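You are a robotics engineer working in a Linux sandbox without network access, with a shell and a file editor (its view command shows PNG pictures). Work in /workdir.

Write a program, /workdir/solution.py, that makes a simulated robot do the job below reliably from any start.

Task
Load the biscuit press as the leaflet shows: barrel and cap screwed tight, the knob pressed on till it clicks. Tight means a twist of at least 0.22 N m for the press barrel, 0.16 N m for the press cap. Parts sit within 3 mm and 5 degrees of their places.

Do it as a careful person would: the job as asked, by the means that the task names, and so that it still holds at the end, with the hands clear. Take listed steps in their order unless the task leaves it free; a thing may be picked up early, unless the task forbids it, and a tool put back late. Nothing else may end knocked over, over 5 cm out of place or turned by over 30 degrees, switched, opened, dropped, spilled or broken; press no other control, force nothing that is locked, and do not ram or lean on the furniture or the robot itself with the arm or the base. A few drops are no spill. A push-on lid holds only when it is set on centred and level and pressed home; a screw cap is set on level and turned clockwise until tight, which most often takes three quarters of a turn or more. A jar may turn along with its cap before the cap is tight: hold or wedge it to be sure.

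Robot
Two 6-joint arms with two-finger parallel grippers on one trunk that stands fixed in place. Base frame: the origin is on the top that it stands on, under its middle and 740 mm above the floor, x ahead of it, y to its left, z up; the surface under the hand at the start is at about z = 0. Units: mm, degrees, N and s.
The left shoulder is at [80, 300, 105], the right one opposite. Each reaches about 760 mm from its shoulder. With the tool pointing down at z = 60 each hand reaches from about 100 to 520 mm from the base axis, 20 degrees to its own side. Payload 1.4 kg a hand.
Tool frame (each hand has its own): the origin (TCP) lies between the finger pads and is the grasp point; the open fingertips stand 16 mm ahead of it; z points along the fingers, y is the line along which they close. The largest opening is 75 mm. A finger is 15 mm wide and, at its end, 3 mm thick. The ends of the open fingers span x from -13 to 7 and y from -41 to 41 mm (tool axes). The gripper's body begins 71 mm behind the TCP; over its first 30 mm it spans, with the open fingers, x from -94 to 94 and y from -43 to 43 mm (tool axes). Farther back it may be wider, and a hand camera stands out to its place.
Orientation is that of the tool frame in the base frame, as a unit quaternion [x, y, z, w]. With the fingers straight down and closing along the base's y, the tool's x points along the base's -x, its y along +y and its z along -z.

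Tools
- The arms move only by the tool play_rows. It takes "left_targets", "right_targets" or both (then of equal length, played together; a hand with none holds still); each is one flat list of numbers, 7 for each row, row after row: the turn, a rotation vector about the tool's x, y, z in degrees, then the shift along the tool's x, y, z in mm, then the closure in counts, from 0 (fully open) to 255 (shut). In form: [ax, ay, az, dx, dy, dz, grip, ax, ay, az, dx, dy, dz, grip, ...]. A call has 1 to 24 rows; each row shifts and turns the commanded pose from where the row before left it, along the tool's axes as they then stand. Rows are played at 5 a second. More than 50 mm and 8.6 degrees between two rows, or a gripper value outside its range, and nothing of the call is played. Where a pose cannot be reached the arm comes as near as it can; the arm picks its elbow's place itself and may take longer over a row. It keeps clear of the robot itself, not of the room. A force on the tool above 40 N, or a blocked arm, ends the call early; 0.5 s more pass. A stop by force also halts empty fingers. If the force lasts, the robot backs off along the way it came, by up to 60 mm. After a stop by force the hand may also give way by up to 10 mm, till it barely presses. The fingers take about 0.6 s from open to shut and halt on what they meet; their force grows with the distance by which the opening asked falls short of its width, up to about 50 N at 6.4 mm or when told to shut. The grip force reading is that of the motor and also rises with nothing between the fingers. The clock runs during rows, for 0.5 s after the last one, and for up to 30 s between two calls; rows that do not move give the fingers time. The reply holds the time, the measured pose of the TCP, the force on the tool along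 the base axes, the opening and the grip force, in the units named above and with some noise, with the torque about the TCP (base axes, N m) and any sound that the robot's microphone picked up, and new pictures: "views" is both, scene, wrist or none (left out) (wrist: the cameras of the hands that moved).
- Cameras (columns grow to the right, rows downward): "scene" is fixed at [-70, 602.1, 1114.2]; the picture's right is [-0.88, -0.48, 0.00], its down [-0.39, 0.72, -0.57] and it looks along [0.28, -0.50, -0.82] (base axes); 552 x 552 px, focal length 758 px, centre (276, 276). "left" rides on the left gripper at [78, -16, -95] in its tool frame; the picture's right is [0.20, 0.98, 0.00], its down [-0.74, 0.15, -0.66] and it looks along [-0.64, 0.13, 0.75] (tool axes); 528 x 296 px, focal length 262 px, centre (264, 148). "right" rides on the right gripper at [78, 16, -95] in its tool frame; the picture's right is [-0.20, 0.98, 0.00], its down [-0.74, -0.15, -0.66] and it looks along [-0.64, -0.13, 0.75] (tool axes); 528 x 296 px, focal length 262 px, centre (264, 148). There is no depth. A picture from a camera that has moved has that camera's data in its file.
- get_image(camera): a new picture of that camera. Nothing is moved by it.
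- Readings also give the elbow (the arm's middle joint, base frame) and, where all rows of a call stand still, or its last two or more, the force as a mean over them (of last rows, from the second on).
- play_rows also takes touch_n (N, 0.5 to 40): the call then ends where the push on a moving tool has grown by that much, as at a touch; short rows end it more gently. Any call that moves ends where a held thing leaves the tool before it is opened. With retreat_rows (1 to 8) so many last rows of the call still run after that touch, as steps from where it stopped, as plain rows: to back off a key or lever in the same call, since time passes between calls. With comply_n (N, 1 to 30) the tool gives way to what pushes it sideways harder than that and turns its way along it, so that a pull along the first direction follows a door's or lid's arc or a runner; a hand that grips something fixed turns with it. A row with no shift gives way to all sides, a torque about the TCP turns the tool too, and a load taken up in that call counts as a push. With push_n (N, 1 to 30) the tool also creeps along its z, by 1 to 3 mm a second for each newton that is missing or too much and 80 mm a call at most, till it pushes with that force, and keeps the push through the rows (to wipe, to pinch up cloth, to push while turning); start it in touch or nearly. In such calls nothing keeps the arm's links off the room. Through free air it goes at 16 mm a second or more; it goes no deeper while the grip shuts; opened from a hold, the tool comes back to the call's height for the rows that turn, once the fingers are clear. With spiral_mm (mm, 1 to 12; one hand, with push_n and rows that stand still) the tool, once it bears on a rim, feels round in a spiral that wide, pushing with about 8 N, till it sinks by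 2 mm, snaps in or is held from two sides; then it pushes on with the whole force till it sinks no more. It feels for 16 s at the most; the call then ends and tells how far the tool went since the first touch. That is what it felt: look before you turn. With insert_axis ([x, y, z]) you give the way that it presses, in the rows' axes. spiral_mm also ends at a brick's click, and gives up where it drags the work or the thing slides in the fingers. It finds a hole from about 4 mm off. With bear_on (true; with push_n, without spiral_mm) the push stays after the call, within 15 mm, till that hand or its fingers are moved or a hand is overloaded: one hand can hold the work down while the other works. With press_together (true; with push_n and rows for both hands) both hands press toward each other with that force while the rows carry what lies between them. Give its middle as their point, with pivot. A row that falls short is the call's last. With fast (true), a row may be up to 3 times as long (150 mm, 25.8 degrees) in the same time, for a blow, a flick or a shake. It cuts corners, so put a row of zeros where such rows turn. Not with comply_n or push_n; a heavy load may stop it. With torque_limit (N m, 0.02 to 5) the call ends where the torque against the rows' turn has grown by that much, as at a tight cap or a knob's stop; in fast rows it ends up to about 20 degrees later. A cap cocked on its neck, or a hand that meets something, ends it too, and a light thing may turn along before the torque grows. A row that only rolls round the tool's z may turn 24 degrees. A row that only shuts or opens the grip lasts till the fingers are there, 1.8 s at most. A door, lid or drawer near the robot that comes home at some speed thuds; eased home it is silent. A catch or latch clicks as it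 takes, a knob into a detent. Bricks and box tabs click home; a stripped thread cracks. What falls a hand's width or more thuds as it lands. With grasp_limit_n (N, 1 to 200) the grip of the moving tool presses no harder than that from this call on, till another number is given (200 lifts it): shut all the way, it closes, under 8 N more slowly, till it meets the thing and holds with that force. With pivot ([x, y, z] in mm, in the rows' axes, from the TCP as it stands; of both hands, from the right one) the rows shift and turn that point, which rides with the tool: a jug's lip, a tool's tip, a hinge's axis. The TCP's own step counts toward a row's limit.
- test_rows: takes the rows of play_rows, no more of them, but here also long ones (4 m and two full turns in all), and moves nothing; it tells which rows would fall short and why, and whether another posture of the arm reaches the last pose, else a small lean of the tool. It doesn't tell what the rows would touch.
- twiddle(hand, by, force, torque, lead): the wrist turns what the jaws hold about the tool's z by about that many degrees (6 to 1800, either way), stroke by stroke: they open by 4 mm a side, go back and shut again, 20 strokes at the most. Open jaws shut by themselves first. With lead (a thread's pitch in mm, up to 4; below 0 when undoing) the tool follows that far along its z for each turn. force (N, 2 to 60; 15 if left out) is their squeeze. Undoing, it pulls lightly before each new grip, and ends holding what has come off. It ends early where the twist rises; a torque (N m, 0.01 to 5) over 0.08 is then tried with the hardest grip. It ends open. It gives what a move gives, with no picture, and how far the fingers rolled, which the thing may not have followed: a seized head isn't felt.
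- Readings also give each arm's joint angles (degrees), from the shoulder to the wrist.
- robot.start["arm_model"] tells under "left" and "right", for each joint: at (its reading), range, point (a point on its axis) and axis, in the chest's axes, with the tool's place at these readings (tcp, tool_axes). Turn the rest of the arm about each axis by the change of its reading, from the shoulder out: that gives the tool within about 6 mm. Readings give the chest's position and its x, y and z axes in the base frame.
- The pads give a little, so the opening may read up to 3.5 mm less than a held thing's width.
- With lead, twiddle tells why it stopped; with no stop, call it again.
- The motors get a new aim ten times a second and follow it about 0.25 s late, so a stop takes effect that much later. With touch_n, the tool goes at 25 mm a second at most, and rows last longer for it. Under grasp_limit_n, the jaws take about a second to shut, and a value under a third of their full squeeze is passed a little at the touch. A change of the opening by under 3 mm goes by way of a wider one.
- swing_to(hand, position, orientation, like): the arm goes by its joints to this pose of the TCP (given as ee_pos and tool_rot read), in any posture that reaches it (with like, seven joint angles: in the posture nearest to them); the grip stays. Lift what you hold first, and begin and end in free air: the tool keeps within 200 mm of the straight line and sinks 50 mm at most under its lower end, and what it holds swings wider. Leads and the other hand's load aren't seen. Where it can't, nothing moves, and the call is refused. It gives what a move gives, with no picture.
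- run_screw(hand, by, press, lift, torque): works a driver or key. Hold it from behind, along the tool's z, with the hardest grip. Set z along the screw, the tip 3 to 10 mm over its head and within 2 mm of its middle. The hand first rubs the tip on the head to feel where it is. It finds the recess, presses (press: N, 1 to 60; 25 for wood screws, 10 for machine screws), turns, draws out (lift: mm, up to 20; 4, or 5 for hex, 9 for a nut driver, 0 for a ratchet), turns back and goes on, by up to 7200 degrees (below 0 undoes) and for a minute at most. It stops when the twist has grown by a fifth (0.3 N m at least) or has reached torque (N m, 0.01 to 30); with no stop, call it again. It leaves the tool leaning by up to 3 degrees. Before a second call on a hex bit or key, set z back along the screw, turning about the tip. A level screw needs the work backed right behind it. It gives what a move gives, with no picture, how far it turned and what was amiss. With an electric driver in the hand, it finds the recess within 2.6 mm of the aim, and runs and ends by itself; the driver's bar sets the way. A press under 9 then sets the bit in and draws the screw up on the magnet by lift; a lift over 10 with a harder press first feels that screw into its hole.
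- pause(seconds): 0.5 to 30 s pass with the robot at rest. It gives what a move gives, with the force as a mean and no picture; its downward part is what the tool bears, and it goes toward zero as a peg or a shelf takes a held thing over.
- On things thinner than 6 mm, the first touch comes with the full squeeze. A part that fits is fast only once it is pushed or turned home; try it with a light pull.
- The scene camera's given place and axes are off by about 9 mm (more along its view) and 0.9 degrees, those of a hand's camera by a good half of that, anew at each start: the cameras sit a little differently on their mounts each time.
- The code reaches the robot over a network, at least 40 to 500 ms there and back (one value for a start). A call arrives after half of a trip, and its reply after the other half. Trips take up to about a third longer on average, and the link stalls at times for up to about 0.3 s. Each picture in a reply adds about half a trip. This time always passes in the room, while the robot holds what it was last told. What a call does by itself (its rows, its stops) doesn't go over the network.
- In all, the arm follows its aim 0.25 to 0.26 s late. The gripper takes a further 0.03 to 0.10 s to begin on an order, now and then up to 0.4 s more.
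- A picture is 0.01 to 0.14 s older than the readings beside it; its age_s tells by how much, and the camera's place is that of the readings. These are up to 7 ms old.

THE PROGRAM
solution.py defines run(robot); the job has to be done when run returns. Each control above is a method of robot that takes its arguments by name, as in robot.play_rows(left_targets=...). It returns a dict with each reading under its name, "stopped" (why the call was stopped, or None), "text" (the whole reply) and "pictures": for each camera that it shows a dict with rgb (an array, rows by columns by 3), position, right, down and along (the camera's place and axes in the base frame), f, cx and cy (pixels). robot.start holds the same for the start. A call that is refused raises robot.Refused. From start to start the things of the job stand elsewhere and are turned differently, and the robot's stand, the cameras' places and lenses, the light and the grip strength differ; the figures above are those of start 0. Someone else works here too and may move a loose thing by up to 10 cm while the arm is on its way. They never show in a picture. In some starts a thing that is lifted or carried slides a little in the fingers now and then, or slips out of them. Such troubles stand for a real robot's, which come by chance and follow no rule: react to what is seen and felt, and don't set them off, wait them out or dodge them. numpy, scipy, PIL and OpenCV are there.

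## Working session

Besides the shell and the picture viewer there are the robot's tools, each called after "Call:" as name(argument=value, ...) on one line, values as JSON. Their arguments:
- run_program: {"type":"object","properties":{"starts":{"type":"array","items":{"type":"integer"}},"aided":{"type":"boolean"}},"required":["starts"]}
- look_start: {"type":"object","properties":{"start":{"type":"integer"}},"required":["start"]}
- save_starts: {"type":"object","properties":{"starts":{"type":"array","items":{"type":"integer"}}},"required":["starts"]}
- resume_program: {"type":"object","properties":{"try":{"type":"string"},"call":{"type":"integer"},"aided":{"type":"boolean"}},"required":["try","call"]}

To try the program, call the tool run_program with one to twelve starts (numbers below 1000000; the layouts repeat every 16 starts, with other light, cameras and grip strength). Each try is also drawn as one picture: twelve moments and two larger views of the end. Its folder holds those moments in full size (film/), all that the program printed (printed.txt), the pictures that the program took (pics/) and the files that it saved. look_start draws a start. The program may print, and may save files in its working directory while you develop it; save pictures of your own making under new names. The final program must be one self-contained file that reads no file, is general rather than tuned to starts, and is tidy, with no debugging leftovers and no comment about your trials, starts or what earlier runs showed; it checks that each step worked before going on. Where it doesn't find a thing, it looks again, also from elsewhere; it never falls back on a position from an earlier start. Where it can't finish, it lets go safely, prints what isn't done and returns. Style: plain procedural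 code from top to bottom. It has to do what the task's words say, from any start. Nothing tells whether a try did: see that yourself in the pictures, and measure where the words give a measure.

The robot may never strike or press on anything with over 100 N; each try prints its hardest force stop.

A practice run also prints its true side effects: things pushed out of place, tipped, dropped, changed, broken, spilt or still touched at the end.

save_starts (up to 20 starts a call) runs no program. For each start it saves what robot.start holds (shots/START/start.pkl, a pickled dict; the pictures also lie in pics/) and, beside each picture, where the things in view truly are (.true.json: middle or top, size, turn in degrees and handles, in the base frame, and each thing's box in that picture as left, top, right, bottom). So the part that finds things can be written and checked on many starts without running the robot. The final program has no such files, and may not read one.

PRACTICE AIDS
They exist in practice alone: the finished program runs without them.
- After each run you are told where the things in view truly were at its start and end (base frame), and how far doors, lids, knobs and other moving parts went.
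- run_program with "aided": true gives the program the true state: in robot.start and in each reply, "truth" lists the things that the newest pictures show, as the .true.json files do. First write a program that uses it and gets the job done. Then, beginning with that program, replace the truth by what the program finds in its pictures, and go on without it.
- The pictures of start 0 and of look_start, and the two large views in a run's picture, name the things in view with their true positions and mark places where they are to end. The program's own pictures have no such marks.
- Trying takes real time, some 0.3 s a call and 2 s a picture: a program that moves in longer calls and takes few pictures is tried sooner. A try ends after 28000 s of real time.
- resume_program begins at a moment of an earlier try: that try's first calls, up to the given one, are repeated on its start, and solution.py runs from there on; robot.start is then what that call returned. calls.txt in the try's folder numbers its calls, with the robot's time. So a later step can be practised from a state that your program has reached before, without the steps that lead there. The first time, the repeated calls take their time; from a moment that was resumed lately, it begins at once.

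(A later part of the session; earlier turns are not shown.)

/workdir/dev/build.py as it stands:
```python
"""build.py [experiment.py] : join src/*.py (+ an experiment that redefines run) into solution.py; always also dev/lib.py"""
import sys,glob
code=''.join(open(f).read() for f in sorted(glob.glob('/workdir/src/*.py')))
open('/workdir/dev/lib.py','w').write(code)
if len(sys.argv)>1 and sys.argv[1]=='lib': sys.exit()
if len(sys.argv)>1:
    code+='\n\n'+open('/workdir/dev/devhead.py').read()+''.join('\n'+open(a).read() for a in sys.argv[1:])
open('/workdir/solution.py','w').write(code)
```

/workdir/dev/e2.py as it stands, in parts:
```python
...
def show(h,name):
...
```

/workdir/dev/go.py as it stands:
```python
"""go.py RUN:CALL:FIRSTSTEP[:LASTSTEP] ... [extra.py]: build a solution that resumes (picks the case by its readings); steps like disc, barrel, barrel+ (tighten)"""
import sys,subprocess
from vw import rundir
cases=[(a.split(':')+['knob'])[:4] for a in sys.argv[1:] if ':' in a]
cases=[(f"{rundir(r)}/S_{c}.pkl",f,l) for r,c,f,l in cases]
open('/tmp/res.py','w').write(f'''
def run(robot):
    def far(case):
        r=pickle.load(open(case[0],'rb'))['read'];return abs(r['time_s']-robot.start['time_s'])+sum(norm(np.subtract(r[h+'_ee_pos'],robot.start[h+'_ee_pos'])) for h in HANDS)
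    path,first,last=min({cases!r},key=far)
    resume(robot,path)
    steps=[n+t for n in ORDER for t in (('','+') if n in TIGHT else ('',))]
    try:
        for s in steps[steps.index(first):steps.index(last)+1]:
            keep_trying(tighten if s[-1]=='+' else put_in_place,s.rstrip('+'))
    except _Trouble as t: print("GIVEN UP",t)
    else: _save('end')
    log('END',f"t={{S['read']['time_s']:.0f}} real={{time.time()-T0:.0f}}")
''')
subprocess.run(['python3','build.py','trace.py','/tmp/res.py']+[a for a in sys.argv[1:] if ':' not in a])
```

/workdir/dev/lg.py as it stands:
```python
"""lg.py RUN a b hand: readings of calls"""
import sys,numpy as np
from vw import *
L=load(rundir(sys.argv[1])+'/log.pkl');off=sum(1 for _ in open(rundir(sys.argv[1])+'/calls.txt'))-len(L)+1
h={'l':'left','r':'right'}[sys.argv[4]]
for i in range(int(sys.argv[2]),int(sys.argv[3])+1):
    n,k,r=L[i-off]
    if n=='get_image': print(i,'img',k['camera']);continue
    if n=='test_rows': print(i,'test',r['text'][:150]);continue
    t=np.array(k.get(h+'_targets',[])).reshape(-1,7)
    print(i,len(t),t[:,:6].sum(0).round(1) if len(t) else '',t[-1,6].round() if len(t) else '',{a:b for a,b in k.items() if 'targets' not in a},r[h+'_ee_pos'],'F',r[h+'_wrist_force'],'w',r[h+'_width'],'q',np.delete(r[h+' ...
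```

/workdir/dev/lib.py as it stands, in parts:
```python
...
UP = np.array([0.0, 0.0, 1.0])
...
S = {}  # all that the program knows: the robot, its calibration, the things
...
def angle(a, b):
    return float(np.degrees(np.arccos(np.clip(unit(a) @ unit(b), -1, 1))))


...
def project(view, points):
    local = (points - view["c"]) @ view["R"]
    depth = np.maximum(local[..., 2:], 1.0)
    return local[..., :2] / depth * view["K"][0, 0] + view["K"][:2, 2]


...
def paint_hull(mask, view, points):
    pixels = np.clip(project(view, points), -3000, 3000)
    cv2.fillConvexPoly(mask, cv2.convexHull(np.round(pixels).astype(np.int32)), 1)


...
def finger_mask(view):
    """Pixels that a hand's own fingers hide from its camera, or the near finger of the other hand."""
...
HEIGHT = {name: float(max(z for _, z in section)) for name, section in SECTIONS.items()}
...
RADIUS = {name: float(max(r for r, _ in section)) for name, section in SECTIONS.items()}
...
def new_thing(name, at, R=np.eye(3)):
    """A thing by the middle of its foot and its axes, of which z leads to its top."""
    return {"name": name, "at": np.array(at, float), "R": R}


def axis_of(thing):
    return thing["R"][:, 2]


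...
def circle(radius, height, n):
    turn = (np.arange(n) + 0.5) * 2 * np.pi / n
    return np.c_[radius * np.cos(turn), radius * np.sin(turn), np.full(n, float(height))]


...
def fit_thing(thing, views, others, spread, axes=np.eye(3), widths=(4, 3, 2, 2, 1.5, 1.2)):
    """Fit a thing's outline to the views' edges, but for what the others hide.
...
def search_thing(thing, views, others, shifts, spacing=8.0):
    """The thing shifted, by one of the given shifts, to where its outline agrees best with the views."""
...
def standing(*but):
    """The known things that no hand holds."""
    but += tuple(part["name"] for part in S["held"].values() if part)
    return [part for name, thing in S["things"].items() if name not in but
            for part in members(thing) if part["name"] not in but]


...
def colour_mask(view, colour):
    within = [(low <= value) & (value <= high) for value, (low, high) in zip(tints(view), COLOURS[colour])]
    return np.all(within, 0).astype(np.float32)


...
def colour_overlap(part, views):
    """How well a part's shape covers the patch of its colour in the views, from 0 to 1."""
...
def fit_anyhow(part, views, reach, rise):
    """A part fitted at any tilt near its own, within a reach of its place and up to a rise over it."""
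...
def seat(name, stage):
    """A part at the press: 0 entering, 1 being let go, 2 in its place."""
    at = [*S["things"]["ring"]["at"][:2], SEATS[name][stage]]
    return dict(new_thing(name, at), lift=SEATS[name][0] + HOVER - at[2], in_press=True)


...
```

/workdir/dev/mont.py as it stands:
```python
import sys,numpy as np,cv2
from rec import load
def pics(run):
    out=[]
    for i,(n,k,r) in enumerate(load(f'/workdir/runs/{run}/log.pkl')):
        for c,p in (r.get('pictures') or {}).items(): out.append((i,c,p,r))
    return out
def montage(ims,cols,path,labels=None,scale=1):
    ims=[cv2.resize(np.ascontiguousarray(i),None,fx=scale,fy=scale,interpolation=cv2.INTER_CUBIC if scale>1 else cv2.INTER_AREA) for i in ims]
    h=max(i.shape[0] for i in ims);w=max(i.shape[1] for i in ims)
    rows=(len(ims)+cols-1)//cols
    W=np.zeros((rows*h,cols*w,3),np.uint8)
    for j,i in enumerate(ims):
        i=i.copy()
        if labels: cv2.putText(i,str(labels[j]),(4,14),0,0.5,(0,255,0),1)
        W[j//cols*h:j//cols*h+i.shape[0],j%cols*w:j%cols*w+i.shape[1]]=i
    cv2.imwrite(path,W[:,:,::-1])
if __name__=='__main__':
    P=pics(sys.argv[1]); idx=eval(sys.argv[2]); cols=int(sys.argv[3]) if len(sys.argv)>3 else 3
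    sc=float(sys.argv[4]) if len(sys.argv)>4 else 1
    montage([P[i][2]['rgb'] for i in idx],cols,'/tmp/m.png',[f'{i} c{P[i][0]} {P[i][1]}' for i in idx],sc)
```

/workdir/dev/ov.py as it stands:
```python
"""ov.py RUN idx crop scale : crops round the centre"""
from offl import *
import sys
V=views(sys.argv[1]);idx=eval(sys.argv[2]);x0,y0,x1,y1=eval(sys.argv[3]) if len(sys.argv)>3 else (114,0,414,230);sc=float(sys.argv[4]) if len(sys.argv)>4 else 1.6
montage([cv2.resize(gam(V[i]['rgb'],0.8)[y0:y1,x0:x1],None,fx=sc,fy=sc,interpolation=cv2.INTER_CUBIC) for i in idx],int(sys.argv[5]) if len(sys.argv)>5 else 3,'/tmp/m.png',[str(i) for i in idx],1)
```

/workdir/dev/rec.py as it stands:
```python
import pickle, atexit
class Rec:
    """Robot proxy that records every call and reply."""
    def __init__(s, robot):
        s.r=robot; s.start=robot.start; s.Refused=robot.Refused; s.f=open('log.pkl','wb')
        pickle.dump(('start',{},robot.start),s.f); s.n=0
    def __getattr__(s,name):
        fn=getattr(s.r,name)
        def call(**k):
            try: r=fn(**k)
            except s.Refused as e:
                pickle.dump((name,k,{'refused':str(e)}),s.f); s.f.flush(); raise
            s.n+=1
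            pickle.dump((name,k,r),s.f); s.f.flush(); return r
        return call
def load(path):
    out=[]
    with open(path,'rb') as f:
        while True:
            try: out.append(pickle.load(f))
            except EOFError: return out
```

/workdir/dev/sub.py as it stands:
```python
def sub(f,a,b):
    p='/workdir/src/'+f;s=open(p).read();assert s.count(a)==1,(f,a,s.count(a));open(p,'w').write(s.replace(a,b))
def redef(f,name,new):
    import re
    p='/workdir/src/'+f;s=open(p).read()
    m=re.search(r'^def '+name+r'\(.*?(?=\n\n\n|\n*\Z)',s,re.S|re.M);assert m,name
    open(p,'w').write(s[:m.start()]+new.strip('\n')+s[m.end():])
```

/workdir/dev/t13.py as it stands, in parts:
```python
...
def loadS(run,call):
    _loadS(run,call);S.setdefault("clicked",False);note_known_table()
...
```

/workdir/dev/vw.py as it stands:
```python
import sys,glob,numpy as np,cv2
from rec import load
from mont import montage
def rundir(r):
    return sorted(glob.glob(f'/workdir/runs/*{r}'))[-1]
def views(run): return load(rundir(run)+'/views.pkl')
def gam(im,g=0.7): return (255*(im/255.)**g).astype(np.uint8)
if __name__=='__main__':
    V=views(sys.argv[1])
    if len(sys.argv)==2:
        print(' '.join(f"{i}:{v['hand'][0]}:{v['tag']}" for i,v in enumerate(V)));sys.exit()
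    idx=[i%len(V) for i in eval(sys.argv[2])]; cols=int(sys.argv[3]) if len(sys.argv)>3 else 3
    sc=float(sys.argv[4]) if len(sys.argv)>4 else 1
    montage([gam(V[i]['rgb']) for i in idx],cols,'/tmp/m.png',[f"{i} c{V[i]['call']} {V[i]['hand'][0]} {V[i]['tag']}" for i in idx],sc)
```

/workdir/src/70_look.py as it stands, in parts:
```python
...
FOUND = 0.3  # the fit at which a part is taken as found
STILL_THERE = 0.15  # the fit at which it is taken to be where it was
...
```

```bash
cd /workdir/dev; cat offl.py | head -60; python3 ov.py 030_start70 "[0,1,2,3]" "(164,60,364,236)" 2.4 2
```

```text
"""offline helpers: rebuild S and views from a run"""
from lib import *
import lib,pickle,time,os
from vw import *
from rec import load
np.set_printoptions(precision=2,suppress=True,linewidth=200)
SH={'press foot ring':'ring','star disc':'disc','plain dough roll':'plain','cocoa dough roll':'cocoa','press plunger':'plunger','press barrel':'barrel','press cap':'cap','plunger knob':'knob','dough board':'DB','press parts board':'PB','biscuit press leaflet':'L'}
RUNS=['007_start16','007_start17','007_start18','005_start3','007_start20','007_start21','007_start22','007_start23','007_start24']+[f'008_start{k}' for k in range(25,32)]
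def setup(run):
    with open(rundir(run)+'/log.pkl','rb') as f: st=pickle.load(f)[2]
    class R0: start=st
    begin(R0); return st
def truth(run,n=60):
    T={}
    with open(rundir(run)+'/log.pkl','rb') as f:
        for i in range(n):
            try: r=pickle.load(f)[2]
            except EOFError: break
            for t in r.get('truth') or []:
                if t['name'] in SH: T.setdefault(SH[t['name']],t)
    return T
def recal(run,force=False,n=16):
    fn=f'/workdir/dev/cache/{run}.pkl'
    if os.path.exists(fn) and not force:
        V,s=pickle.load(open(fn,'rb'));S.clear();S.update(s);S.update(things={},press={},lag={h:np.zeros(6) for h in HANDS},grey={},held=dict.fromkeys(HANDS),barred={h:[] for h in HANDS},chance=np.random.default_rng(0))
        for v in V: v['other']=(np.array([0,0,2000.]),np.eye(3),0)
        return V
    setup(run);V=views(run)[:n]
    for v in V: v['play']=np.zeros(6);place_view(v)
    calibrate(V)
    V=[{k:v[k] for k in ('hand','rgb','q','read','opening','play','K','c','R','p','tool')} for v in V]
    os.makedirs('/workdir/dev/cache',exist_ok=True)
    pickle.dump((V,{k:v for k,v in S.items() if k not in('robot','read')}),open(fn,'wb'))
    return V
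def draw(v,things,g=0.7,sc=1,col=(0,255,0)):
    im=cv2.resize(gam(v['rgb'],g),None,fx=sc,fy=sc,interpolation=cv2.INTER_CUBIC)
    for t in things:
        P=outline(t,v['c'])[0];P=P[(P-v['c'])@v['R'][:,2]>20]
        for u in project(v,P): cv2.circle(im,tuple(np.round((u+.5)*sc-.5).astype(int).tolist()),0 if sc<2 else 1,col,-1)
    return im
def rigid(run):
    """complex a,b : mine = a*truth+b"""
    F=pickle.load(open('/workdir/dev/cache/fits.pkl','rb'))[run];T=truth(run)
    A=np.array([T[k.split()[0]]['centre'][:2] for k in F])@[1,1j];B=np.array([p['at'][:2] for p in F.values()])@[1,1j]
    return np.linalg.lstsq(np.c_[A,np.ones(len(A))],B,rcond=None)[0]
```

View /tmp/m.png

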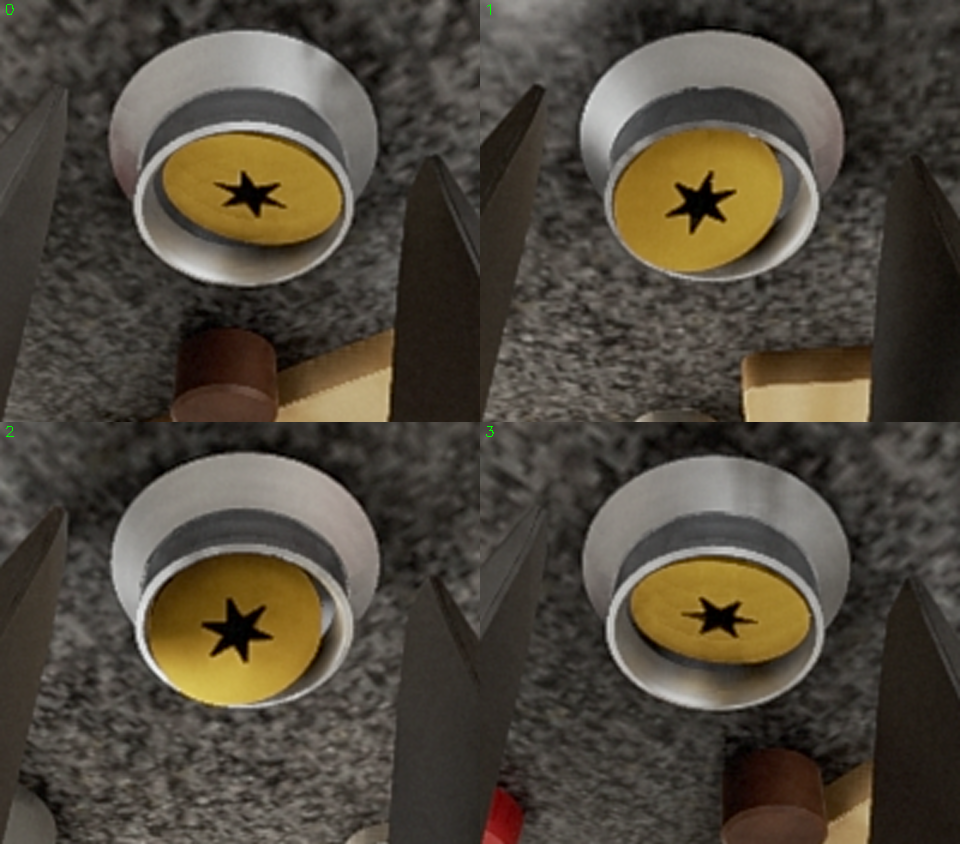

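```bash
cd /workdir/dev; cat > t27.py <<'E'
from t13 import *
from vw import views
import glob,re,time
for d in sorted(glob.glob('/workdir/runs/02[89]*')+glob.glob('/workdir/runs/030*')):
    run=d.split('/')[-1];txt=open(d+'/dev.txt').read();V=None
    for m in re.finditer(r"\[(\d+)\]\s+seated \[(.*?)\] disc (\S+) (.*?) ring (\[.*\])",txt):
        calls=sorted(int(f.split('_')[-1][:-4]) for f in glob.glob(d+'/S_*.pkl'))
        c=[c for c in calls if c>=int(m[1])]
        if not c: continue
        loadS(run,c[0]);V=V or views(run)
        vs=[V[int(i)] for i in re.findall(r'\d+',m[2])]
        S['things']['ring']['at']=np.array(m[5][1:-1].split(),float);S['things'].pop('disc',None);S['press']={'disc':new_thing('disc',16*UP)}
        t=time.time();p=fit_anyhow(seat('disc',2),vs,3,20)
        print(run,m[2],m[3],m[4][-8:],'| anyhow',(p['at']-S['things']['ring']['at']).round(1),'tilt %.1f fit %.2f'%(angle(axis_of(p),UP),p['fit']),'ovl %.2f'%colour_overlap(p,vs),'%.1fs'%(time.time()-t))
E
OMP_NUM_THREADS=1 python3 t27.py
```

```text
028_start51 '44l', '45r' 0.77 fit 0.40 | anyhow [-0.7  3.6 23.3] tilt 12.2 fit 0.48 ovl 0.75 0.3s
028_start52 '41l', '42r' 0.11 fit 0.45 | anyhow [-3.1  1.3 22.3] tilt 11.6 fit 0.46 ovl 0.73 0.2s
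028_start54 '34l', '35r' 0.25 fit 0.46 | anyhow [-0.   3.8 23.7] tilt 13.0 fit 0.45 ovl 0.65 0.2s
028_start55 '34l', '35r' 0.39 fit 0.46 | anyhow [-0.1 -0.2 14.2] tilt 11.2 fit 0.42 ovl 0.71 0.2s
028_start56 '34l', '35r' 0.09 fit 0.40 | anyhow [-0.4 -0.6 17.8] tilt 10.4 fit 0.50 ovl 0.67 0.2s
029_start57 '34l', '35r' 0.09 fit 0.42 | anyhow [-0.8  0.2 15.3] tilt 0.8 fit 0.42 ovl 0.68 0.2s
029_start58 '51l', '52r' 0.25 fit 0.44 | anyhow [-0.  -0.5 16.1] tilt 2.1 fit 0.44 ovl 0.72 0.2s
029_start59 '34l', '35r' 0.06 fit 0.42 | anyhow [ 0.5 -0.4 12.5] tilt 11.4 fit 0.32 ovl 0.62 0.2s
029_start60 '34l', '35r' 0.16 fit 0.43 | anyhow [-1.3  0.3 14.3] tilt 14.6 fit 0.42 ovl 0.73 0.2s
029_start61 '37l', '38r' 0.24 fit 0.48 | anyhow [-3.5  1.2 20.9] tilt 11.2 fit 0.42 ovl 0.67 0.2s
029_start62 '34l', '35r' 0.29 fit 0.43 | anyhow [ 0.3 -0.  15.9] tilt 2.7 fit 0.41 ovl 0.67 0.2s
029_start63 '36l', '37r' 0.21 fit 0.43 | anyhow [ 0.1  1.4 13.7] tilt 13.7 fit 0.32 ovl 0.67 0.2s
029_start64 '43l', '44r' 0.26 fit 0.42 | anyhow [-1.3  0.8 16.6] tilt 14.1 fit 0.43 ovl 0.64 0.2s
029_start65 '34l', '35r' 0.44 fit 0.44 | anyhow [-0.8 -0.2 14.2] tilt 13.6 fit 0.42 ovl 0.75 0.2s
029_start66 '36l', '37r' 0.37 fit 0.50 | anyhow [-3.2 -0.4 25.2] tilt 8.7 fit 0.50 ovl 0.75 0.2s
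029_start69 '34l', '35r' 1.75 fit 0.48 | anyhow [ 0.8  0.5 16.7] tilt 11.6 fit 0.47 ovl 0.67 0.2s
029_start69 '36l', '37l' 0.41 fit 0.53 | anyhow [-0.4 -3.9 14.2] tilt 27.2 fit 0.36 ovl 0.69 0.2s
029_start70 '34l', '35r' 3.95 fit 0.40 | anyhow [-3.9 -1.4 22.4] tilt 14.9 fit 0.55 ovl 0.80 0.2s
029_start70 '36l', '37l' 2.91 fit 0.34 | anyhow [-3.7 -1.5 23.2] tilt 15.8 fit 0.61 ovl 0.86 0.2s
030_start70 '0l', '1l' 2.84 fit 0.38 | anyhow [-3.5 -1.2 22.9] tilt 16.0 fit 0.62 ovl 0.86 0.2s
030_start70 '2l', '3l' 0.43 fit 0.25 | anyhow [-3.7 -1.3 23.2] tilt 16.5 fit 0.63 ovl 0.86 0.2s
```

```bash
cd /workdir/dev; cat > t27.py <<'E'
from t13 import *
from vw import views,gam
from mont import montage
import glob,re,time
ims=[]
def iou(view,ring,h=18):
    masks=[]
    for r,z in ((25,h),(27,30)):
        masks.append(np.zeros(view['rgb'].shape[:2],np.uint8));paint_hull(masks[-1],view,ring['at']+circle(r,z,36))
    shape=(masks[0]&masks[1])>0;near=cv2.dilate(masks[1],np.ones((9,9),np.uint8))>0;near&=~finger_mask(view)
    gold=cv2.morphologyEx(colour_mask(view,'gold'),cv2.MORPH_CLOSE,np.ones((3,3),np.uint8))>0
    star=np.zeros_like(masks[0]);paint_hull(star,view,ring['at']+circle(12,h,36));near&=star==0
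    c=project(view,ring['at']+20*UP).astype(int);im=gam(view['rgb']).copy();im[near&gold&~shape]=(255,0,0);im[near&~gold&shape]=(0,0,255)
    ims.append(cv2.getRectSubPix(im,(150,150),(float(c[0]),float(c[1]))))
    return round(float((gold&shape&near).sum()/max(((gold|shape)&near).sum(),1)),2),round(float((gold&~shape&near).sum()/max((shape&near).sum(),1)),2),int((shape&near).sum())
for d in sorted(glob.glob('/workdir/runs/02[89]*')+glob.glob('/workdir/runs/030*')):
    run=d.split('/')[-1];txt=open(d+'/dev.txt').read();V=None
    for m in re.finditer(r"\[(\d+)\]\s+seated \[(.*?)\] disc (\S+) (.*?) ring (\[.*\])",txt):
        calls=sorted(int(f.split('_')[-1][:-4]) for f in glob.glob(d+'/S_*.pkl'))
        c=[c for c in calls if c>=int(m[1])]
        if not c: continue
        loadS(run,c[0]);V=V or views(run)
        vs=[V[int(i)] for i in re.findall(r'\d+',m[2])]
        S['things']['ring']['at']=np.array(m[5][1:-1].split(),float)
        print(run,m[2],m[3],m[4][-8:],[iou(v,S['things']['ring']) for v in vs])
montage(ims,10,'/tmp/m.png',['']*len(ims),1)
E
OMP_NUM_THREADS=1 python3 t27.py
```

```text
028_start51 '44l', '45r' 0.77 fit 0.40 [(0.8, 0.05, 3042), (0.18, 0.0, 101)]
028_start52 '41l', '42r' 0.11 fit 0.45 [(0.92, 0.0, 2866), (0.62, 0.0, 128)]
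028_start54 '34l', '35r' 0.25 fit 0.46 [(0.84, 0.09, 3236), (0.13, 0.0, 104)]
028_start55 '34l', '35r' 0.39 fit 0.46 [(0.91, 0.0, 2976), (0.65, 0.0, 305)]
028_start56 '34l', '35r' 0.09 fit 0.40 [(0.87, 0.03, 2536), (0.25, 0.0, 148)]
029_start57 '34l', '35r' 0.09 fit 0.42 [(0.91, 0.01, 2654), (0.43, 0.0, 198)]
029_start58 '51l', '52r' 0.25 fit 0.44 [(0.89, 0.07, 2499), (0.47, 0.0, 196)]
029_start59 '34l', '35r' 0.06 fit 0.42 [(0.85, 0.0, 2457), (0.31, 0.0, 121)]
029_start60 '34l', '35r' 0.16 fit 0.43 [(0.84, 0.01, 2580), (0.47, 0.0, 166)]
029_start61 '37l', '38r' 0.24 fit 0.48 [(0.9, 0.04, 3138), (0.63, 0.01, 189)]
029_start62 '34l', '35r' 0.29 fit 0.43 [(0.93, 0.03, 2199), (0.22, 0.0, 174)]
029_start63 '36l', '37r' 0.21 fit 0.43 [(0.93, 0.0, 2867), (0.3, 0.0, 201)]
029_start64 '43l', '44r' 0.26 fit 0.42 [(0.9, 0.04, 3002), (0.52, 0.0, 204)]
029_start65 '34l', '35r' 0.44 fit 0.44 [(0.86, 0.0, 3111), (0.73, 0.02, 198)]
029_start66 '36l', '37r' 0.37 fit 0.50 [(0.91, 0.03, 2890), (0.54, 0.0, 210)]
029_start69 '34l', '35r' 1.75 fit 0.48 [(0.85, 0.08, 2877), (0.69, 0.0, 232)]
029_start69 '36l', '37l' 0.41 fit 0.53 [(0.8, 0.06, 2658), (0.8, 0.0, 1624)]
029_start70 '34l', '35r' 3.95 fit 0.40 [(0.75, 0.11, 3109), (0.37, 0.81, 197)]
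029_start70 '36l', '37l' 2.91 fit 0.34 [(0.73, 0.21, 1844), (0.7, 0.32, 2450)]
030_start70 '0l', '1l' 2.84 fit 0.38 [(0.77, 0.1, 1974), (0.64, 0.4, 1891)]
030_start70 '2l', '3l' 0.43 fit 0.25 [(0.61, 0.47, 1980), (0.82, 0.04, 1966)]
```

View /tmp/m.png

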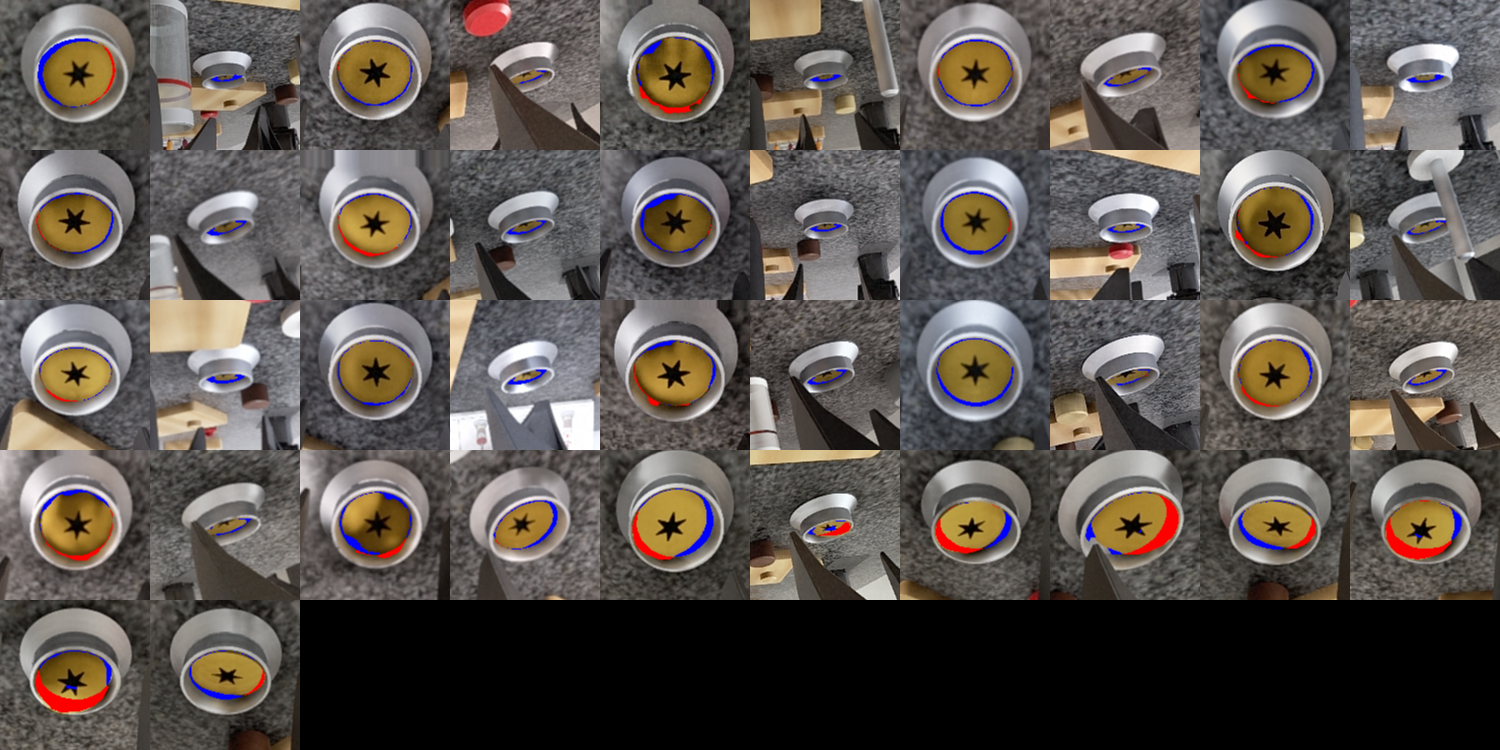

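```bash
cd /workdir/dev; python3 - <<'E'
from sub import *
redef('70_look.py','seated_error','''
def gold_astray(view):
    """How much of the disc's colour shows in the ring's mouth where a disc that lies flat would not show."""
    mouth, flat = np.zeros((2, *view["rgb"].shape[:2]), np.uint8)
    paint_hull(mouth, view, S["things"]["ring"]["at"] + circle(RADIUS["disc"] + 3, HEIGHT["ring"], 36))
    paint_hull(flat, view, seat("disc", 2)["at"] + circle(RADIUS["disc"], HEIGHT["disc"], 36))
    shown = (mouth > 0) & ~finger_mask(view)
    return colour_mask(view, "gold")[shown & (flat == 0)].sum() / (flat[shown].sum() + 100)


def seated_error(name, height, views):
    """How far a part at the press is from this height and from upright, as a share of what is allowed."""
    expected = new_thing(name, [*S["things"]["ring"]["at"][:2], height])
    others = standing(name)
    part = search_thing(expected, views, others, np.arange(-8, 8.1)[:, None] * UP)
    part = fit_thing(part, views, others, [1.5, 1.5, 3, 2, 2, 0.1], widths=(3, 2, 1.5, 1.2))
    if name == "disc" and (part["fit"] < FOUND or max(map(gold_astray, views)) > 0.17) or part["fit"] < STILL_THERE:
        return np.inf
    return max(abs(part["at"][2] - height) / 2.5, angle(axis_of(part), UP) / 4)
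''')
E
python3 build.py lib; sed -i 's/\[iou(v,S\[.things.\]\[.ring.\]) for v in vs\]/[round(gold_astray(v),2) for v in vs]/; /^montage/d' t27.py; OMP_NUM_THREADS=1 python3 t27.py | cut -c1-110 | sed 's/np.float..//g'; python3 go.py 029_start70:106:disc:disc 029_start66:430:cap:cap
```

```text
028_start51 '44l', '45r' 0.77 fit 0.40 [(0.03), (0.0)]
028_start52 '41l', '42r' 0.11 fit 0.45 [(0.0), (0.01)]
028_start54 '34l', '35r' 0.25 fit 0.46 [(0.07), (0.0)]
028_start55 '34l', '35r' 0.39 fit 0.46 [(0.0), (0.0)]
028_start56 '34l', '35r' 0.09 fit 0.40 [(0.02), (0.0)]
029_start57 '34l', '35r' 0.09 fit 0.42 [(0.01), (0.0)]
029_start58 '51l', '52r' 0.25 fit 0.44 [(0.06), (0.0)]
029_start59 '34l', '35r' 0.06 fit 0.42 [(0.01), (0.0)]
029_start60 '34l', '35r' 0.16 fit 0.43 [(0.01), (0.0)]
029_start61 '37l', '38r' 0.24 fit 0.48 [(0.03), (0.0)]
029_start62 '34l', '35r' 0.29 fit 0.43 [(0.03), (0.0)]
029_start63 '36l', '37r' 0.21 fit 0.43 [(0.0), (0.0)]
029_start64 '43l', '44r' 0.26 fit 0.42 [(0.04), (0.0)]
029_start65 '34l', '35r' 0.44 fit 0.44 [(0.0), (0.02)]
029_start66 '36l', '37r' 0.37 fit 0.50 [(0.03), (0.0)]
029_start69 '34l', '35r' 1.75 fit 0.48 [(0.06), (0.0)]
029_start69 '36l', '37l' 0.41 fit 0.53 [(0.04), (0.0)]
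029_start70 '34l', '35r' 3.95 fit 0.40 [(0.09), (0.43)]
029_start70 '36l', '37l' 2.91 fit 0.34 [(0.14), (0.21)]
030_start70 '0l', '1l' 2.84 fit 0.38 [(0.07), (0.26)]
030_start70 '2l', '3l' 0.43 fit 0.25 [(0.31), (0.03)]
```

Call:
resume_program(try="029_start70", call=106, aided=true)

```text
start 70: the program ran to its end; ended at 428 s after 181 calls; force stops 0; side effects: none; picture: runs/035_start70/film.png
truly, at the start (base frame, mm): press foot ring middle [228.0, 14.0, 15.0], turned -39.0 degrees; star disc middle [233.0, 206.0, 31.0], turned -91.0 degrees; plain dough roll middle [142.0, 215.0, 15.0], turned 155.0 degrees; cocoa dough roll middle [261.0, 118.0, 15.0], turned -139.0 degrees; press plunger middle [158.0, -137.0, 53.0], turned 52.0 degrees; press barrel middle [293.0, -247.0, 55.0], turned 165.0 degrees; press cap middle [372.0, 26.0, 12.0], turned 31.0 degrees; plunger knob middle [324.0, -8.0, 13.0], turned -122.0 degrees; dough board middle [301.0, 205.0, 15.0], turned -91.0 degrees; biscuit press leaflet middle [554.0, 146.0, 133.0], turned -90.0 degrees; press parts board middle [305.0, -140.0, 9.0], turned -90.0 degrees; pipette rack middle [265.0, 530.0, 15.0], turned -90.0 degrees; apple juice pipette middle [198.0, 529.0, 37.0], turned -90.0 degrees; four cup tin middle [265.0, 675.0, 14.0], turned -90.0 degrees; cake feeding leaflet middle [514.0, 725.0, 133.0], turned -90.0 degrees
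truly, at the end (base frame, mm): press foot ring middle [194.0, 34.0, 15.0], turned -50.0 degrees; star disc middle [193.0, 33.0, 17.0], turned -117.0 degrees; plain dough roll middle [142.0, 215.0, 15.0], turned 155.0 degrees; cocoa dough roll middle [261.0, 118.0, 15.0], turned -139.0 degrees; press plunger middle [158.0, -137.0, 53.0], turned 52.0 degrees; press barrel middle [293.0, -247.0, 55.0], turned 165.0 degrees; press cap middle [372.0, 26.0, 12.0], turned 31.0 degrees; plunger knob middle [324.0, -8.0, 13.0], turned -122.0 degrees; dough board middle [301.0, 205.0, 15.0], turned -91.0 degrees; press parts board middle [305.0, -140.0, 9.0], turned -90.0 degrees; biscuit press leaflet middle [554.0, 146.0, 133.0], turned -90.0 degrees
Trying again, for the disc does not get to its place
```

Call:
resume_program(try="029_start66", call=430, aided=true)

```text
start 66: the program ran to its end; ended at 941 s after 131 calls; force stops 0; side effects: none; picture: runs/036_start66/film.png
truly, at the start (base frame, mm): press foot ring middle [136.0, 69.0, 15.0], turned 2.0 degrees; star disc middle [182.0, 219.0, 31.0], turned -96.0 degrees; plain dough roll middle [245.0, 320.0, 21.0], turned 174.0 degrees; press plunger middle [374.0, 62.0, 53.0], turned -176.0 degrees; press barrel middle [196.0, -146.0, 73.0], turned -161.0 degrees; press cap middle [90.0, -103.0, 12.0], turned 160.0 degrees; plunger knob middle [350.0, -84.0, 13.0], turned -47.0 degrees; press parts board middle [265.0, -176.0, 9.0], turned -87.0 degrees; dough board middle [250.0, 212.0, 15.0], turned -96.0 degrees; biscuit press leaflet middle [519.0, 30.0, 133.0], turned -92.0 degrees; pipette rack middle [215.0, 530.0, 15.0], turned -90.0 degrees; grape juice pipette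 middle [192.0, 531.0, 37.0], turned -90.0 degrees; apple juice pipette middle [148.0, 529.0, 37.0], turned -90.0 degrees; four cup tin middle [215.0, 675.0, 14.0], turned -90.0 degrees; cake feeding leaflet middle [464.0, 725.0, 133.0], turned -90.0 degrees
truly, at the end (base frame, mm): press foot ring middle [222.0, 52.0, 15.0], turned -17.0 degrees; plain dough roll middle [222.0, 52.0, 33.0], turned 121.0 degrees; cocoa dough roll middle [222.0, 54.0, 63.0], turned 43.0 degrees; press plunger middle [222.0, 52.0, 130.0], turned 160.0 degrees; press barrel middle [222.0, 52.0, 73.0], turned -174.0 degrees; press cap middle [222.0, 52.0, 134.0], turned 120.0 degrees; plunger knob middle [350.0, -84.0, 13.0], turned -47.0 degrees; dough board middle [250.0, 212.0, 15.0], turned -96.0 degrees; press parts board middle [265.0, -176.0, 9.0], turned -87.0 degrees; biscuit press leaflet middle [519.0, 30.0, 133.0], turned -92.0 degrees; apple juice pipette middle [280.0, 530.0, 37.0], turned -90.0 degrees; pipette rack middle [215.0, 530.0, 15.0], turned -90.0 degrees
Trying again, for there is no way to grasp the cap
Trying again, for there is no way to grasp the cap
Trying again, for there is no way to grasp the cap
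```

```bash
cd /workdir; grep -v "every row" runs/035_start70/dev.txt | cut -c1-170; echo; grep -v "every row" runs/036_start66/dev.txt | cut -c1-170
```

```text
[106] ===== put disc t=175 real=1
[113]    again ['0l', '1l'] ring fit 0.69 d [-0.   0.1 -0.1]
[113]    seated ['0l', '1l'] disc inf disc [187.   39.5  22.9] tilt 0.5@117 fit 0.38 ring [187.9  39.3   0.2]
[120]    again ['2l', '3l'] ring fit 0.68 d [-0.   0.  -0.1]
[120]    seated ['2l', '3l'] disc inf disc [187.   39.5  23.2] tilt 0.6@107 fit 0.38 ring [187.9  39.3   0.1]
[127]    anyhow disc [184.2  38.   22.9] tilt 14.7@23 fit 0.59
[127]    nudge disc [184.2  38.   22.9] tilt 14.7@23 fit 0.59
[146]    again ['7l', '8l'] ring fit 0.67 d [ 0.1 -0.1 -0. ]
[146]    seated ['7l', '8l'] disc inf disc [187.5  38.5  23.1] tilt 0.1@168 fit 0.34 ring [187.9  39.2   0.1]
[153]    again ['9l', '10l'] ring fit 0.69 d [-0.1  0.1  0. ]
[153]    seated ['9l', '10l'] disc inf disc [187.2  39.4  23.1] tilt 0.8@80 fit 0.39 ring [187.8  39.3   0.1]
[160]    anyhow disc [184.4  38.1  23. ] tilt 16.1@28 fit 0.63
[160]    nudge disc [184.4  38.1  23. ] tilt 16.1@28 fit 0.63
[178]    again ['14l', '15l'] ring fit 0.67 d [ 0.1 -0.2  0. ]
[178]    seated ['14l', '15l'] disc 2.78 disc [187.5  38.5  23. ] tilt 0.2@47 fit 0.35 ring [187.9  39.2   0.1]
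[185]    again ['16l', '17l'] ring fit 0.68 d [-0.1  0.   0. ]
[185]    seated ['16l', '17l'] disc inf disc [186.5  39.   22.7] tilt 0.2@-51 fit 0.30 ring [187.9  39.2   0.1]
[192]    anyhow disc [184.   37.8  23.6] tilt 16.6@27 fit 0.62
[192]    nudge disc [184.   37.8  23.6] tilt 16.6@27 fit 0.62
[213]    again ['21l', '22l'] ring fit 0.68 d [ 0.1  0.  -0.1]
[213]    seated ['21l', '22l'] disc 2.85 disc [187.6  38.6  23.1] tilt 0.3@82 fit 0.35 ring [188.   39.2   0.1]
[220]    again ['23l', '24l'] ring fit 0.68 d [-0.1  0.   0. ]
[220]    seated ['23l', '24l'] disc inf disc [186.7  39.3  24.1] tilt 0.9@13 fit 0.37 ring [187.9  39.2   0.1]
[227]    anyhow disc [184.1  37.3  23.5] tilt 17.3@23 fit 0.62
[227]    nudge disc [184.1  37.3  23.5] tilt 17.3@23 fit 0.62
[240] TROUBLE the disc does not get to its place < put_in_place keep_trying fit 0.62
[248]   best_fits ['28l', '29l'] ring [187.9  39.4   0.1] tilt 0.1@43 fit 0.69 | next [(180, 0.22)]
[248] ===== put disc t=369 real=244
[255]    again ['30l', '31l'] ring fit 0.68 d [-0.  -0.1  0.2]
[255]    seated ['30l', '31l'] disc 2.93 disc [187.3  39.3  23.3] tilt 0.6@60 fit 0.38 ring [187.8  39.3   0.3]
[262]    again ['32l', '33l'] ring fit 0.68 d [ 0.1 -0.1  0. ]
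[262]    seated ['32l', '33l'] disc 2.90 disc [187.3  39.3  23.2] tilt 0.7@39 fit 0.40 ring [187.9  39.2   0.3]
[269]    anyhow disc [184.2  37.6  22.6] tilt 14.2@28 fit 0.58
[269]    nudge disc [184.2  37.6  22.6] tilt 14.2@28 fit 0.58
[287]    again ['37l', '38l'] ring fit 0.72 d [-0.1  0.  -0. ]
[287]    seated ['37l', '38l'] disc 0.22 disc [186.8  38.5  16.5] tilt 0.3@81 fit 0.51 ring [187.8  39.2   0.3]
[287] ===== end t=428 real=312
[287] END t=428 real=312

[430] ===== put cap t=686 real=0
[437]   best_fits ['0r', '1r'] cap [  20.4 -166.2   -0.3] tilt 0.1@-46 fit 0.71 | next [(26, np.float64(0.41)), (25, np.float64(0.4))]
[437] TROUBLE there is no way to grasp the cap < next_move put_in_place keep_trying fit 0.34
[446]   best_fits ['2l', '3l'] ring [204.7  57.    0.2] tilt 0.0@90 fit 0.43 | next [(180, 0.07)]
[446] ===== put cap t=723 real=42
[456]   best_fits ['4r', '5r'] cap [  20.4 -166.3   -0.2] tilt 0.1@-33 fit 0.76 | next [(25, np.float64(0.43)), (180, np.float64(0.42))]
[456] TROUBLE there is no way to grasp the cap < next_move put_in_place keep_trying fit 0.38
[464]   best_fits ['6l', '7l'] ring [205.1  56.8   0.2] tilt 0.0@170 fit 0.47 | next [(180, 0.11)]
[464] ===== put cap t=766 real=95
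[473]   best_fits ['8r', '9r'] cap [  20.4 -166.2   -0.3] tilt 0.1@-49 fit 0.73 | next [(26, np.float64(0.42)), (23, np.float64(0.41))]
[473] TROUBLE there is no way to grasp the cap < next_move put_in_place keep_trying fit 0.36
[483]   best_fits ['10l', '11l'] ring [204.8  57.    0.1] tilt 0.1@24 fit 0.43 | next [(180, 0.05)]
[483] ===== put cap t=815 real=141
[493]   best_fits ['12r', '13r'] cap [  20.5 -166.2   -0.3] tilt 0.1@-35 fit 0.74 | next [(26, np.float64(0.43)), (25, np.float64(0.43))]
[493]   move right cost 11.8 lean -0 world 0 to cap [ 324. -324.    0.] tilt 0.0@0 fit 0.00
[498]    again ['14r'] cap fit 0.62 d [-0.2 -0.1 -0.1]
[500]    again ['15r'] cap fit 0.60 d [-0.1  0.1 -0.2]
[503]    again ['16r'] cap fit 0.57 d [ 0.3  0.2 -0.3]
[506]    in hand ['17r'] held [ 0.6  0.3 19. ] lean 1.1 y-0.6 fit 0.52
[510]    in hand ['18r'] held [-0.9 -0.2 19.7] lean -1.1 y-0.4 fit 0.47
[525]   best_fits ['19r', '20r'] cap [ 323.9 -325.2   -0.3] tilt 0.1@2 fit 0.76 | next [(180, np.float64(0.37)), (28, np.float64(0.32))]
[525]   move right cost 4.9 lean 20 world 20 to press
[529]    again ['21r'] cap fit 0.59 d [ 0.1  0.2 -0.2]
[531]    again ['22r'] cap fit 0.53 d [ 0.1  0.1 -0.2]
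[534]    again ['23r'] cap fit 0.48 d [ 0.2  0.1 -0.3]
[537]    in hand ['24r'] held [ 4.1 -0.1 19.6] lean 20.5 y-0.1 fit 0.38
[544]    in hand ['26l', '27r'] held [ 4.7 -0.1 17.7] lean 20.3 y0.2 fit 0.51
[544]    again ['26l', '27r'] ring fit 0.42 d [-0.1 -0.4 -0. ]
[548]    lined up F [1.  3.1 1.8] Tz 0.0 w 59.1 foot [  0.2  -0.  186.1] goal [  0.2   0.2 183.7]
[549]    lowered 160 F [0.5 0.8 0.6] Tz 0.03 w 59.1 foot [ -0.2   0.3 157.8]
[550]    lowered 138 F [ 0.6  0.9 -0.1] Tz 0.0 w 59.1 foot [  0.1   0.4 136.5]
[552]    in hand ['28l', '29r'] held [ 3.2  0.1 19. ] lean 18.2 y0.1 fit 0.37
[552]    again ['28l', '29r'] ring fit 0.45 d [ 0.   0.3 -0. ]
[554]    lined up F [ 0.  -1.4 -1.8] Tz 0.07 w 59.1 foot [  0.    0.  132.3] goal [  0.    0.  121.4]
[555]    lowered 121.5 F [1.6 2.4 2. ] Tz 0.03 w 59.1 foot [ -0.8   1.2 122. ]
[561]    again ['30l', '31r'] ring fit 0.50 d [-1.  -1.1 -0. ]
[561]    seated ['30l', '31r'] cap 0.30 cap [203.7  55.5 121.4] tilt 1.2@24 fit 0.46 ring [203.7  55.7   0.1]
[561] ===== end t=940 real=257
[561] END t=940 real=257
```

```bash
cd /workdir/dev; python3 lg.py 035_start70 128 139 l | cut -c1-200; python3 lg.py 035_start70 270 280 l | cut -c1-200; python3 ov.py 035_start70 "[6,7,36,37]" "(114,20,414,280)" 1.6 2
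```

```text
128 test every row is in reach
129 12 [ -3.8  -9.2 -44.7 -42.3 -21.5   5. ] 255.0 {} [172.2, 17.9, 89.0] F [1.4, -1.2, -0.9] w 17.4 q [ 67   4 108  54  89   4] 
130 img left
131 3 [-0.3  1.1 -0.4 15.4  2.4 48.4] 255.0 {} [171.2, 19.9, 50.9] F [-0.1, 0.5, 10.1] w 0.0 q [ 67   6 115  46  89   4] 
132 1 [-0.2 -0.3  0.1 -5.5  0.2 -6.6] 255.0 {} [171.6, 19.9, 51.4] F [-0.5, 2.1, 3.8] w 0.0 q [ 67   6 114  47  89   4] 
133 1 [-0.1 -0.5  0.1 -5.1 -0.  -6.4] 255.0 {} [173.9, 14.7, 53.7] F [-0.5, 1.2, -0.2] w 0.0 q [ 67   7 113  47  89   4] 
134 1 [-0.1 -0.4  0.  -0.2  0.3 -5.7] 255.0 {} [174.4, 14.9, 58.1] F [0.9, -2.6, 0.6] w 0.0 q [ 67   6 113  47  90   4] 
135 1 [ 0.1  0.2 -0.1  0.7 -0.1 -2.3] 255.0 {} [173.9, 17.0, 58.8] F [-1.3, 0.3, -1.1] w 0.0 q [ 67   6 113  48  89   4] 
136 1 [ 0.  -0.2 -0.1 -0.8 -0.5 -1.3] 255.0 {} [174.0, 16.6, 60.4] F [0.2, -0.4, -0.4] w 0.0 q [ 67   6 112  48  89   4] 
137 5 [-0.1  0.9  0.   6.4  0.5 14.7] 255.0 {} [173.8, 17.9, 51.4] F [1.2, -0.4, 1.4] w 0.0 q [ 67   6 114  46  90   4] 
138 5 [-0.1 -0.   0.  -0.2  8.3  3.1] 255.0 {} [179.8, 20.3, 49.5] F [0.1, 0.0, 1.2] w 0.0 q [ 66   6 114  46  89   3] 
139 5 [  0.1  -0.9  -0.  -12.9  -0.3 -45.2] 255.0 {} [181.6, 20.6, 88.2] F [-0.6, 0.0, -0.1] w 0.0 q [ 66   5 107  55  89   3] 
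270 test every row is in reach
271 23 [  4.4 -13.1  89.9 -57.6  11.9   7. ] 255.0 {} [172.9, 17.8, 87.0] F [-0.3, -0.7, 0.2] w 0.0 q [ 67   5 107  55  90   4] 
272 img left
273 3 [ 0.3  0.5  0.3 14.6  1.  46.3] 255.0 {} [172.4, 18.9, 50.2] F [0.0, 0.0, 8.6] w 0.0 q [ 67   6 114  46  89   4] 
274 1 [-0.  -0.3 -0.1 -5.3 -0.7 -7.1] 255.0 {} [172.5, 18.4, 49.8] F [-0.5, 1.6, -1.2] w 0.0 q [ 67   7 114  47  89   4] 
275 1 [-0.  -0.7 -0.2 -4.8 -0.6 -7.6] 255.0 {} [172.9, 14.3, 54.0] F [-0.5, 1.4, 0.2] w 0.0 q [ 67   7 113  47  89   4] 
276 1 [-0.  -0.2 -0.1 -1.   0.7 -5.1] 255.0 {} [173.0, 14.7, 58.2] F [0.6, -2.0, 0.4] w 0.0 q [ 67   6 112  48  89   4] 
277 1 [-0.  -0.2 -0.1 -0.4  0.6 -1.8] 255.0 {} [173.8, 14.8, 59.6] F [0.1, 1.6, -0.7] w 0.0 q [ 67   6 112  48  89   4] 
278 5 [-0.1  0.9  0.   6.5  0.6 14.7] 255.0 {} [172.2, 16.3, 49.6] F [0.5, 0.0, -0.2] w 0.0 q [ 67   7 114  46  89   4] 
279 5 [-0.1 -0.   0.   0.5  8.4  2.9] 255.0 {} [179.7, 20.8, 45.6] F [0.6, -0.4, 0.2] w 0.0 q [ 66   7 115  45  89   3] 
280 5 [  0.1  -0.9   0.  -13.1  -0.8 -45.1] 255.0 {} [180.2, 19.8, 87.8] F [-0.9, 1.4, -1.5] w 0.0 q [ 66   5 107  54  89   3] 
```

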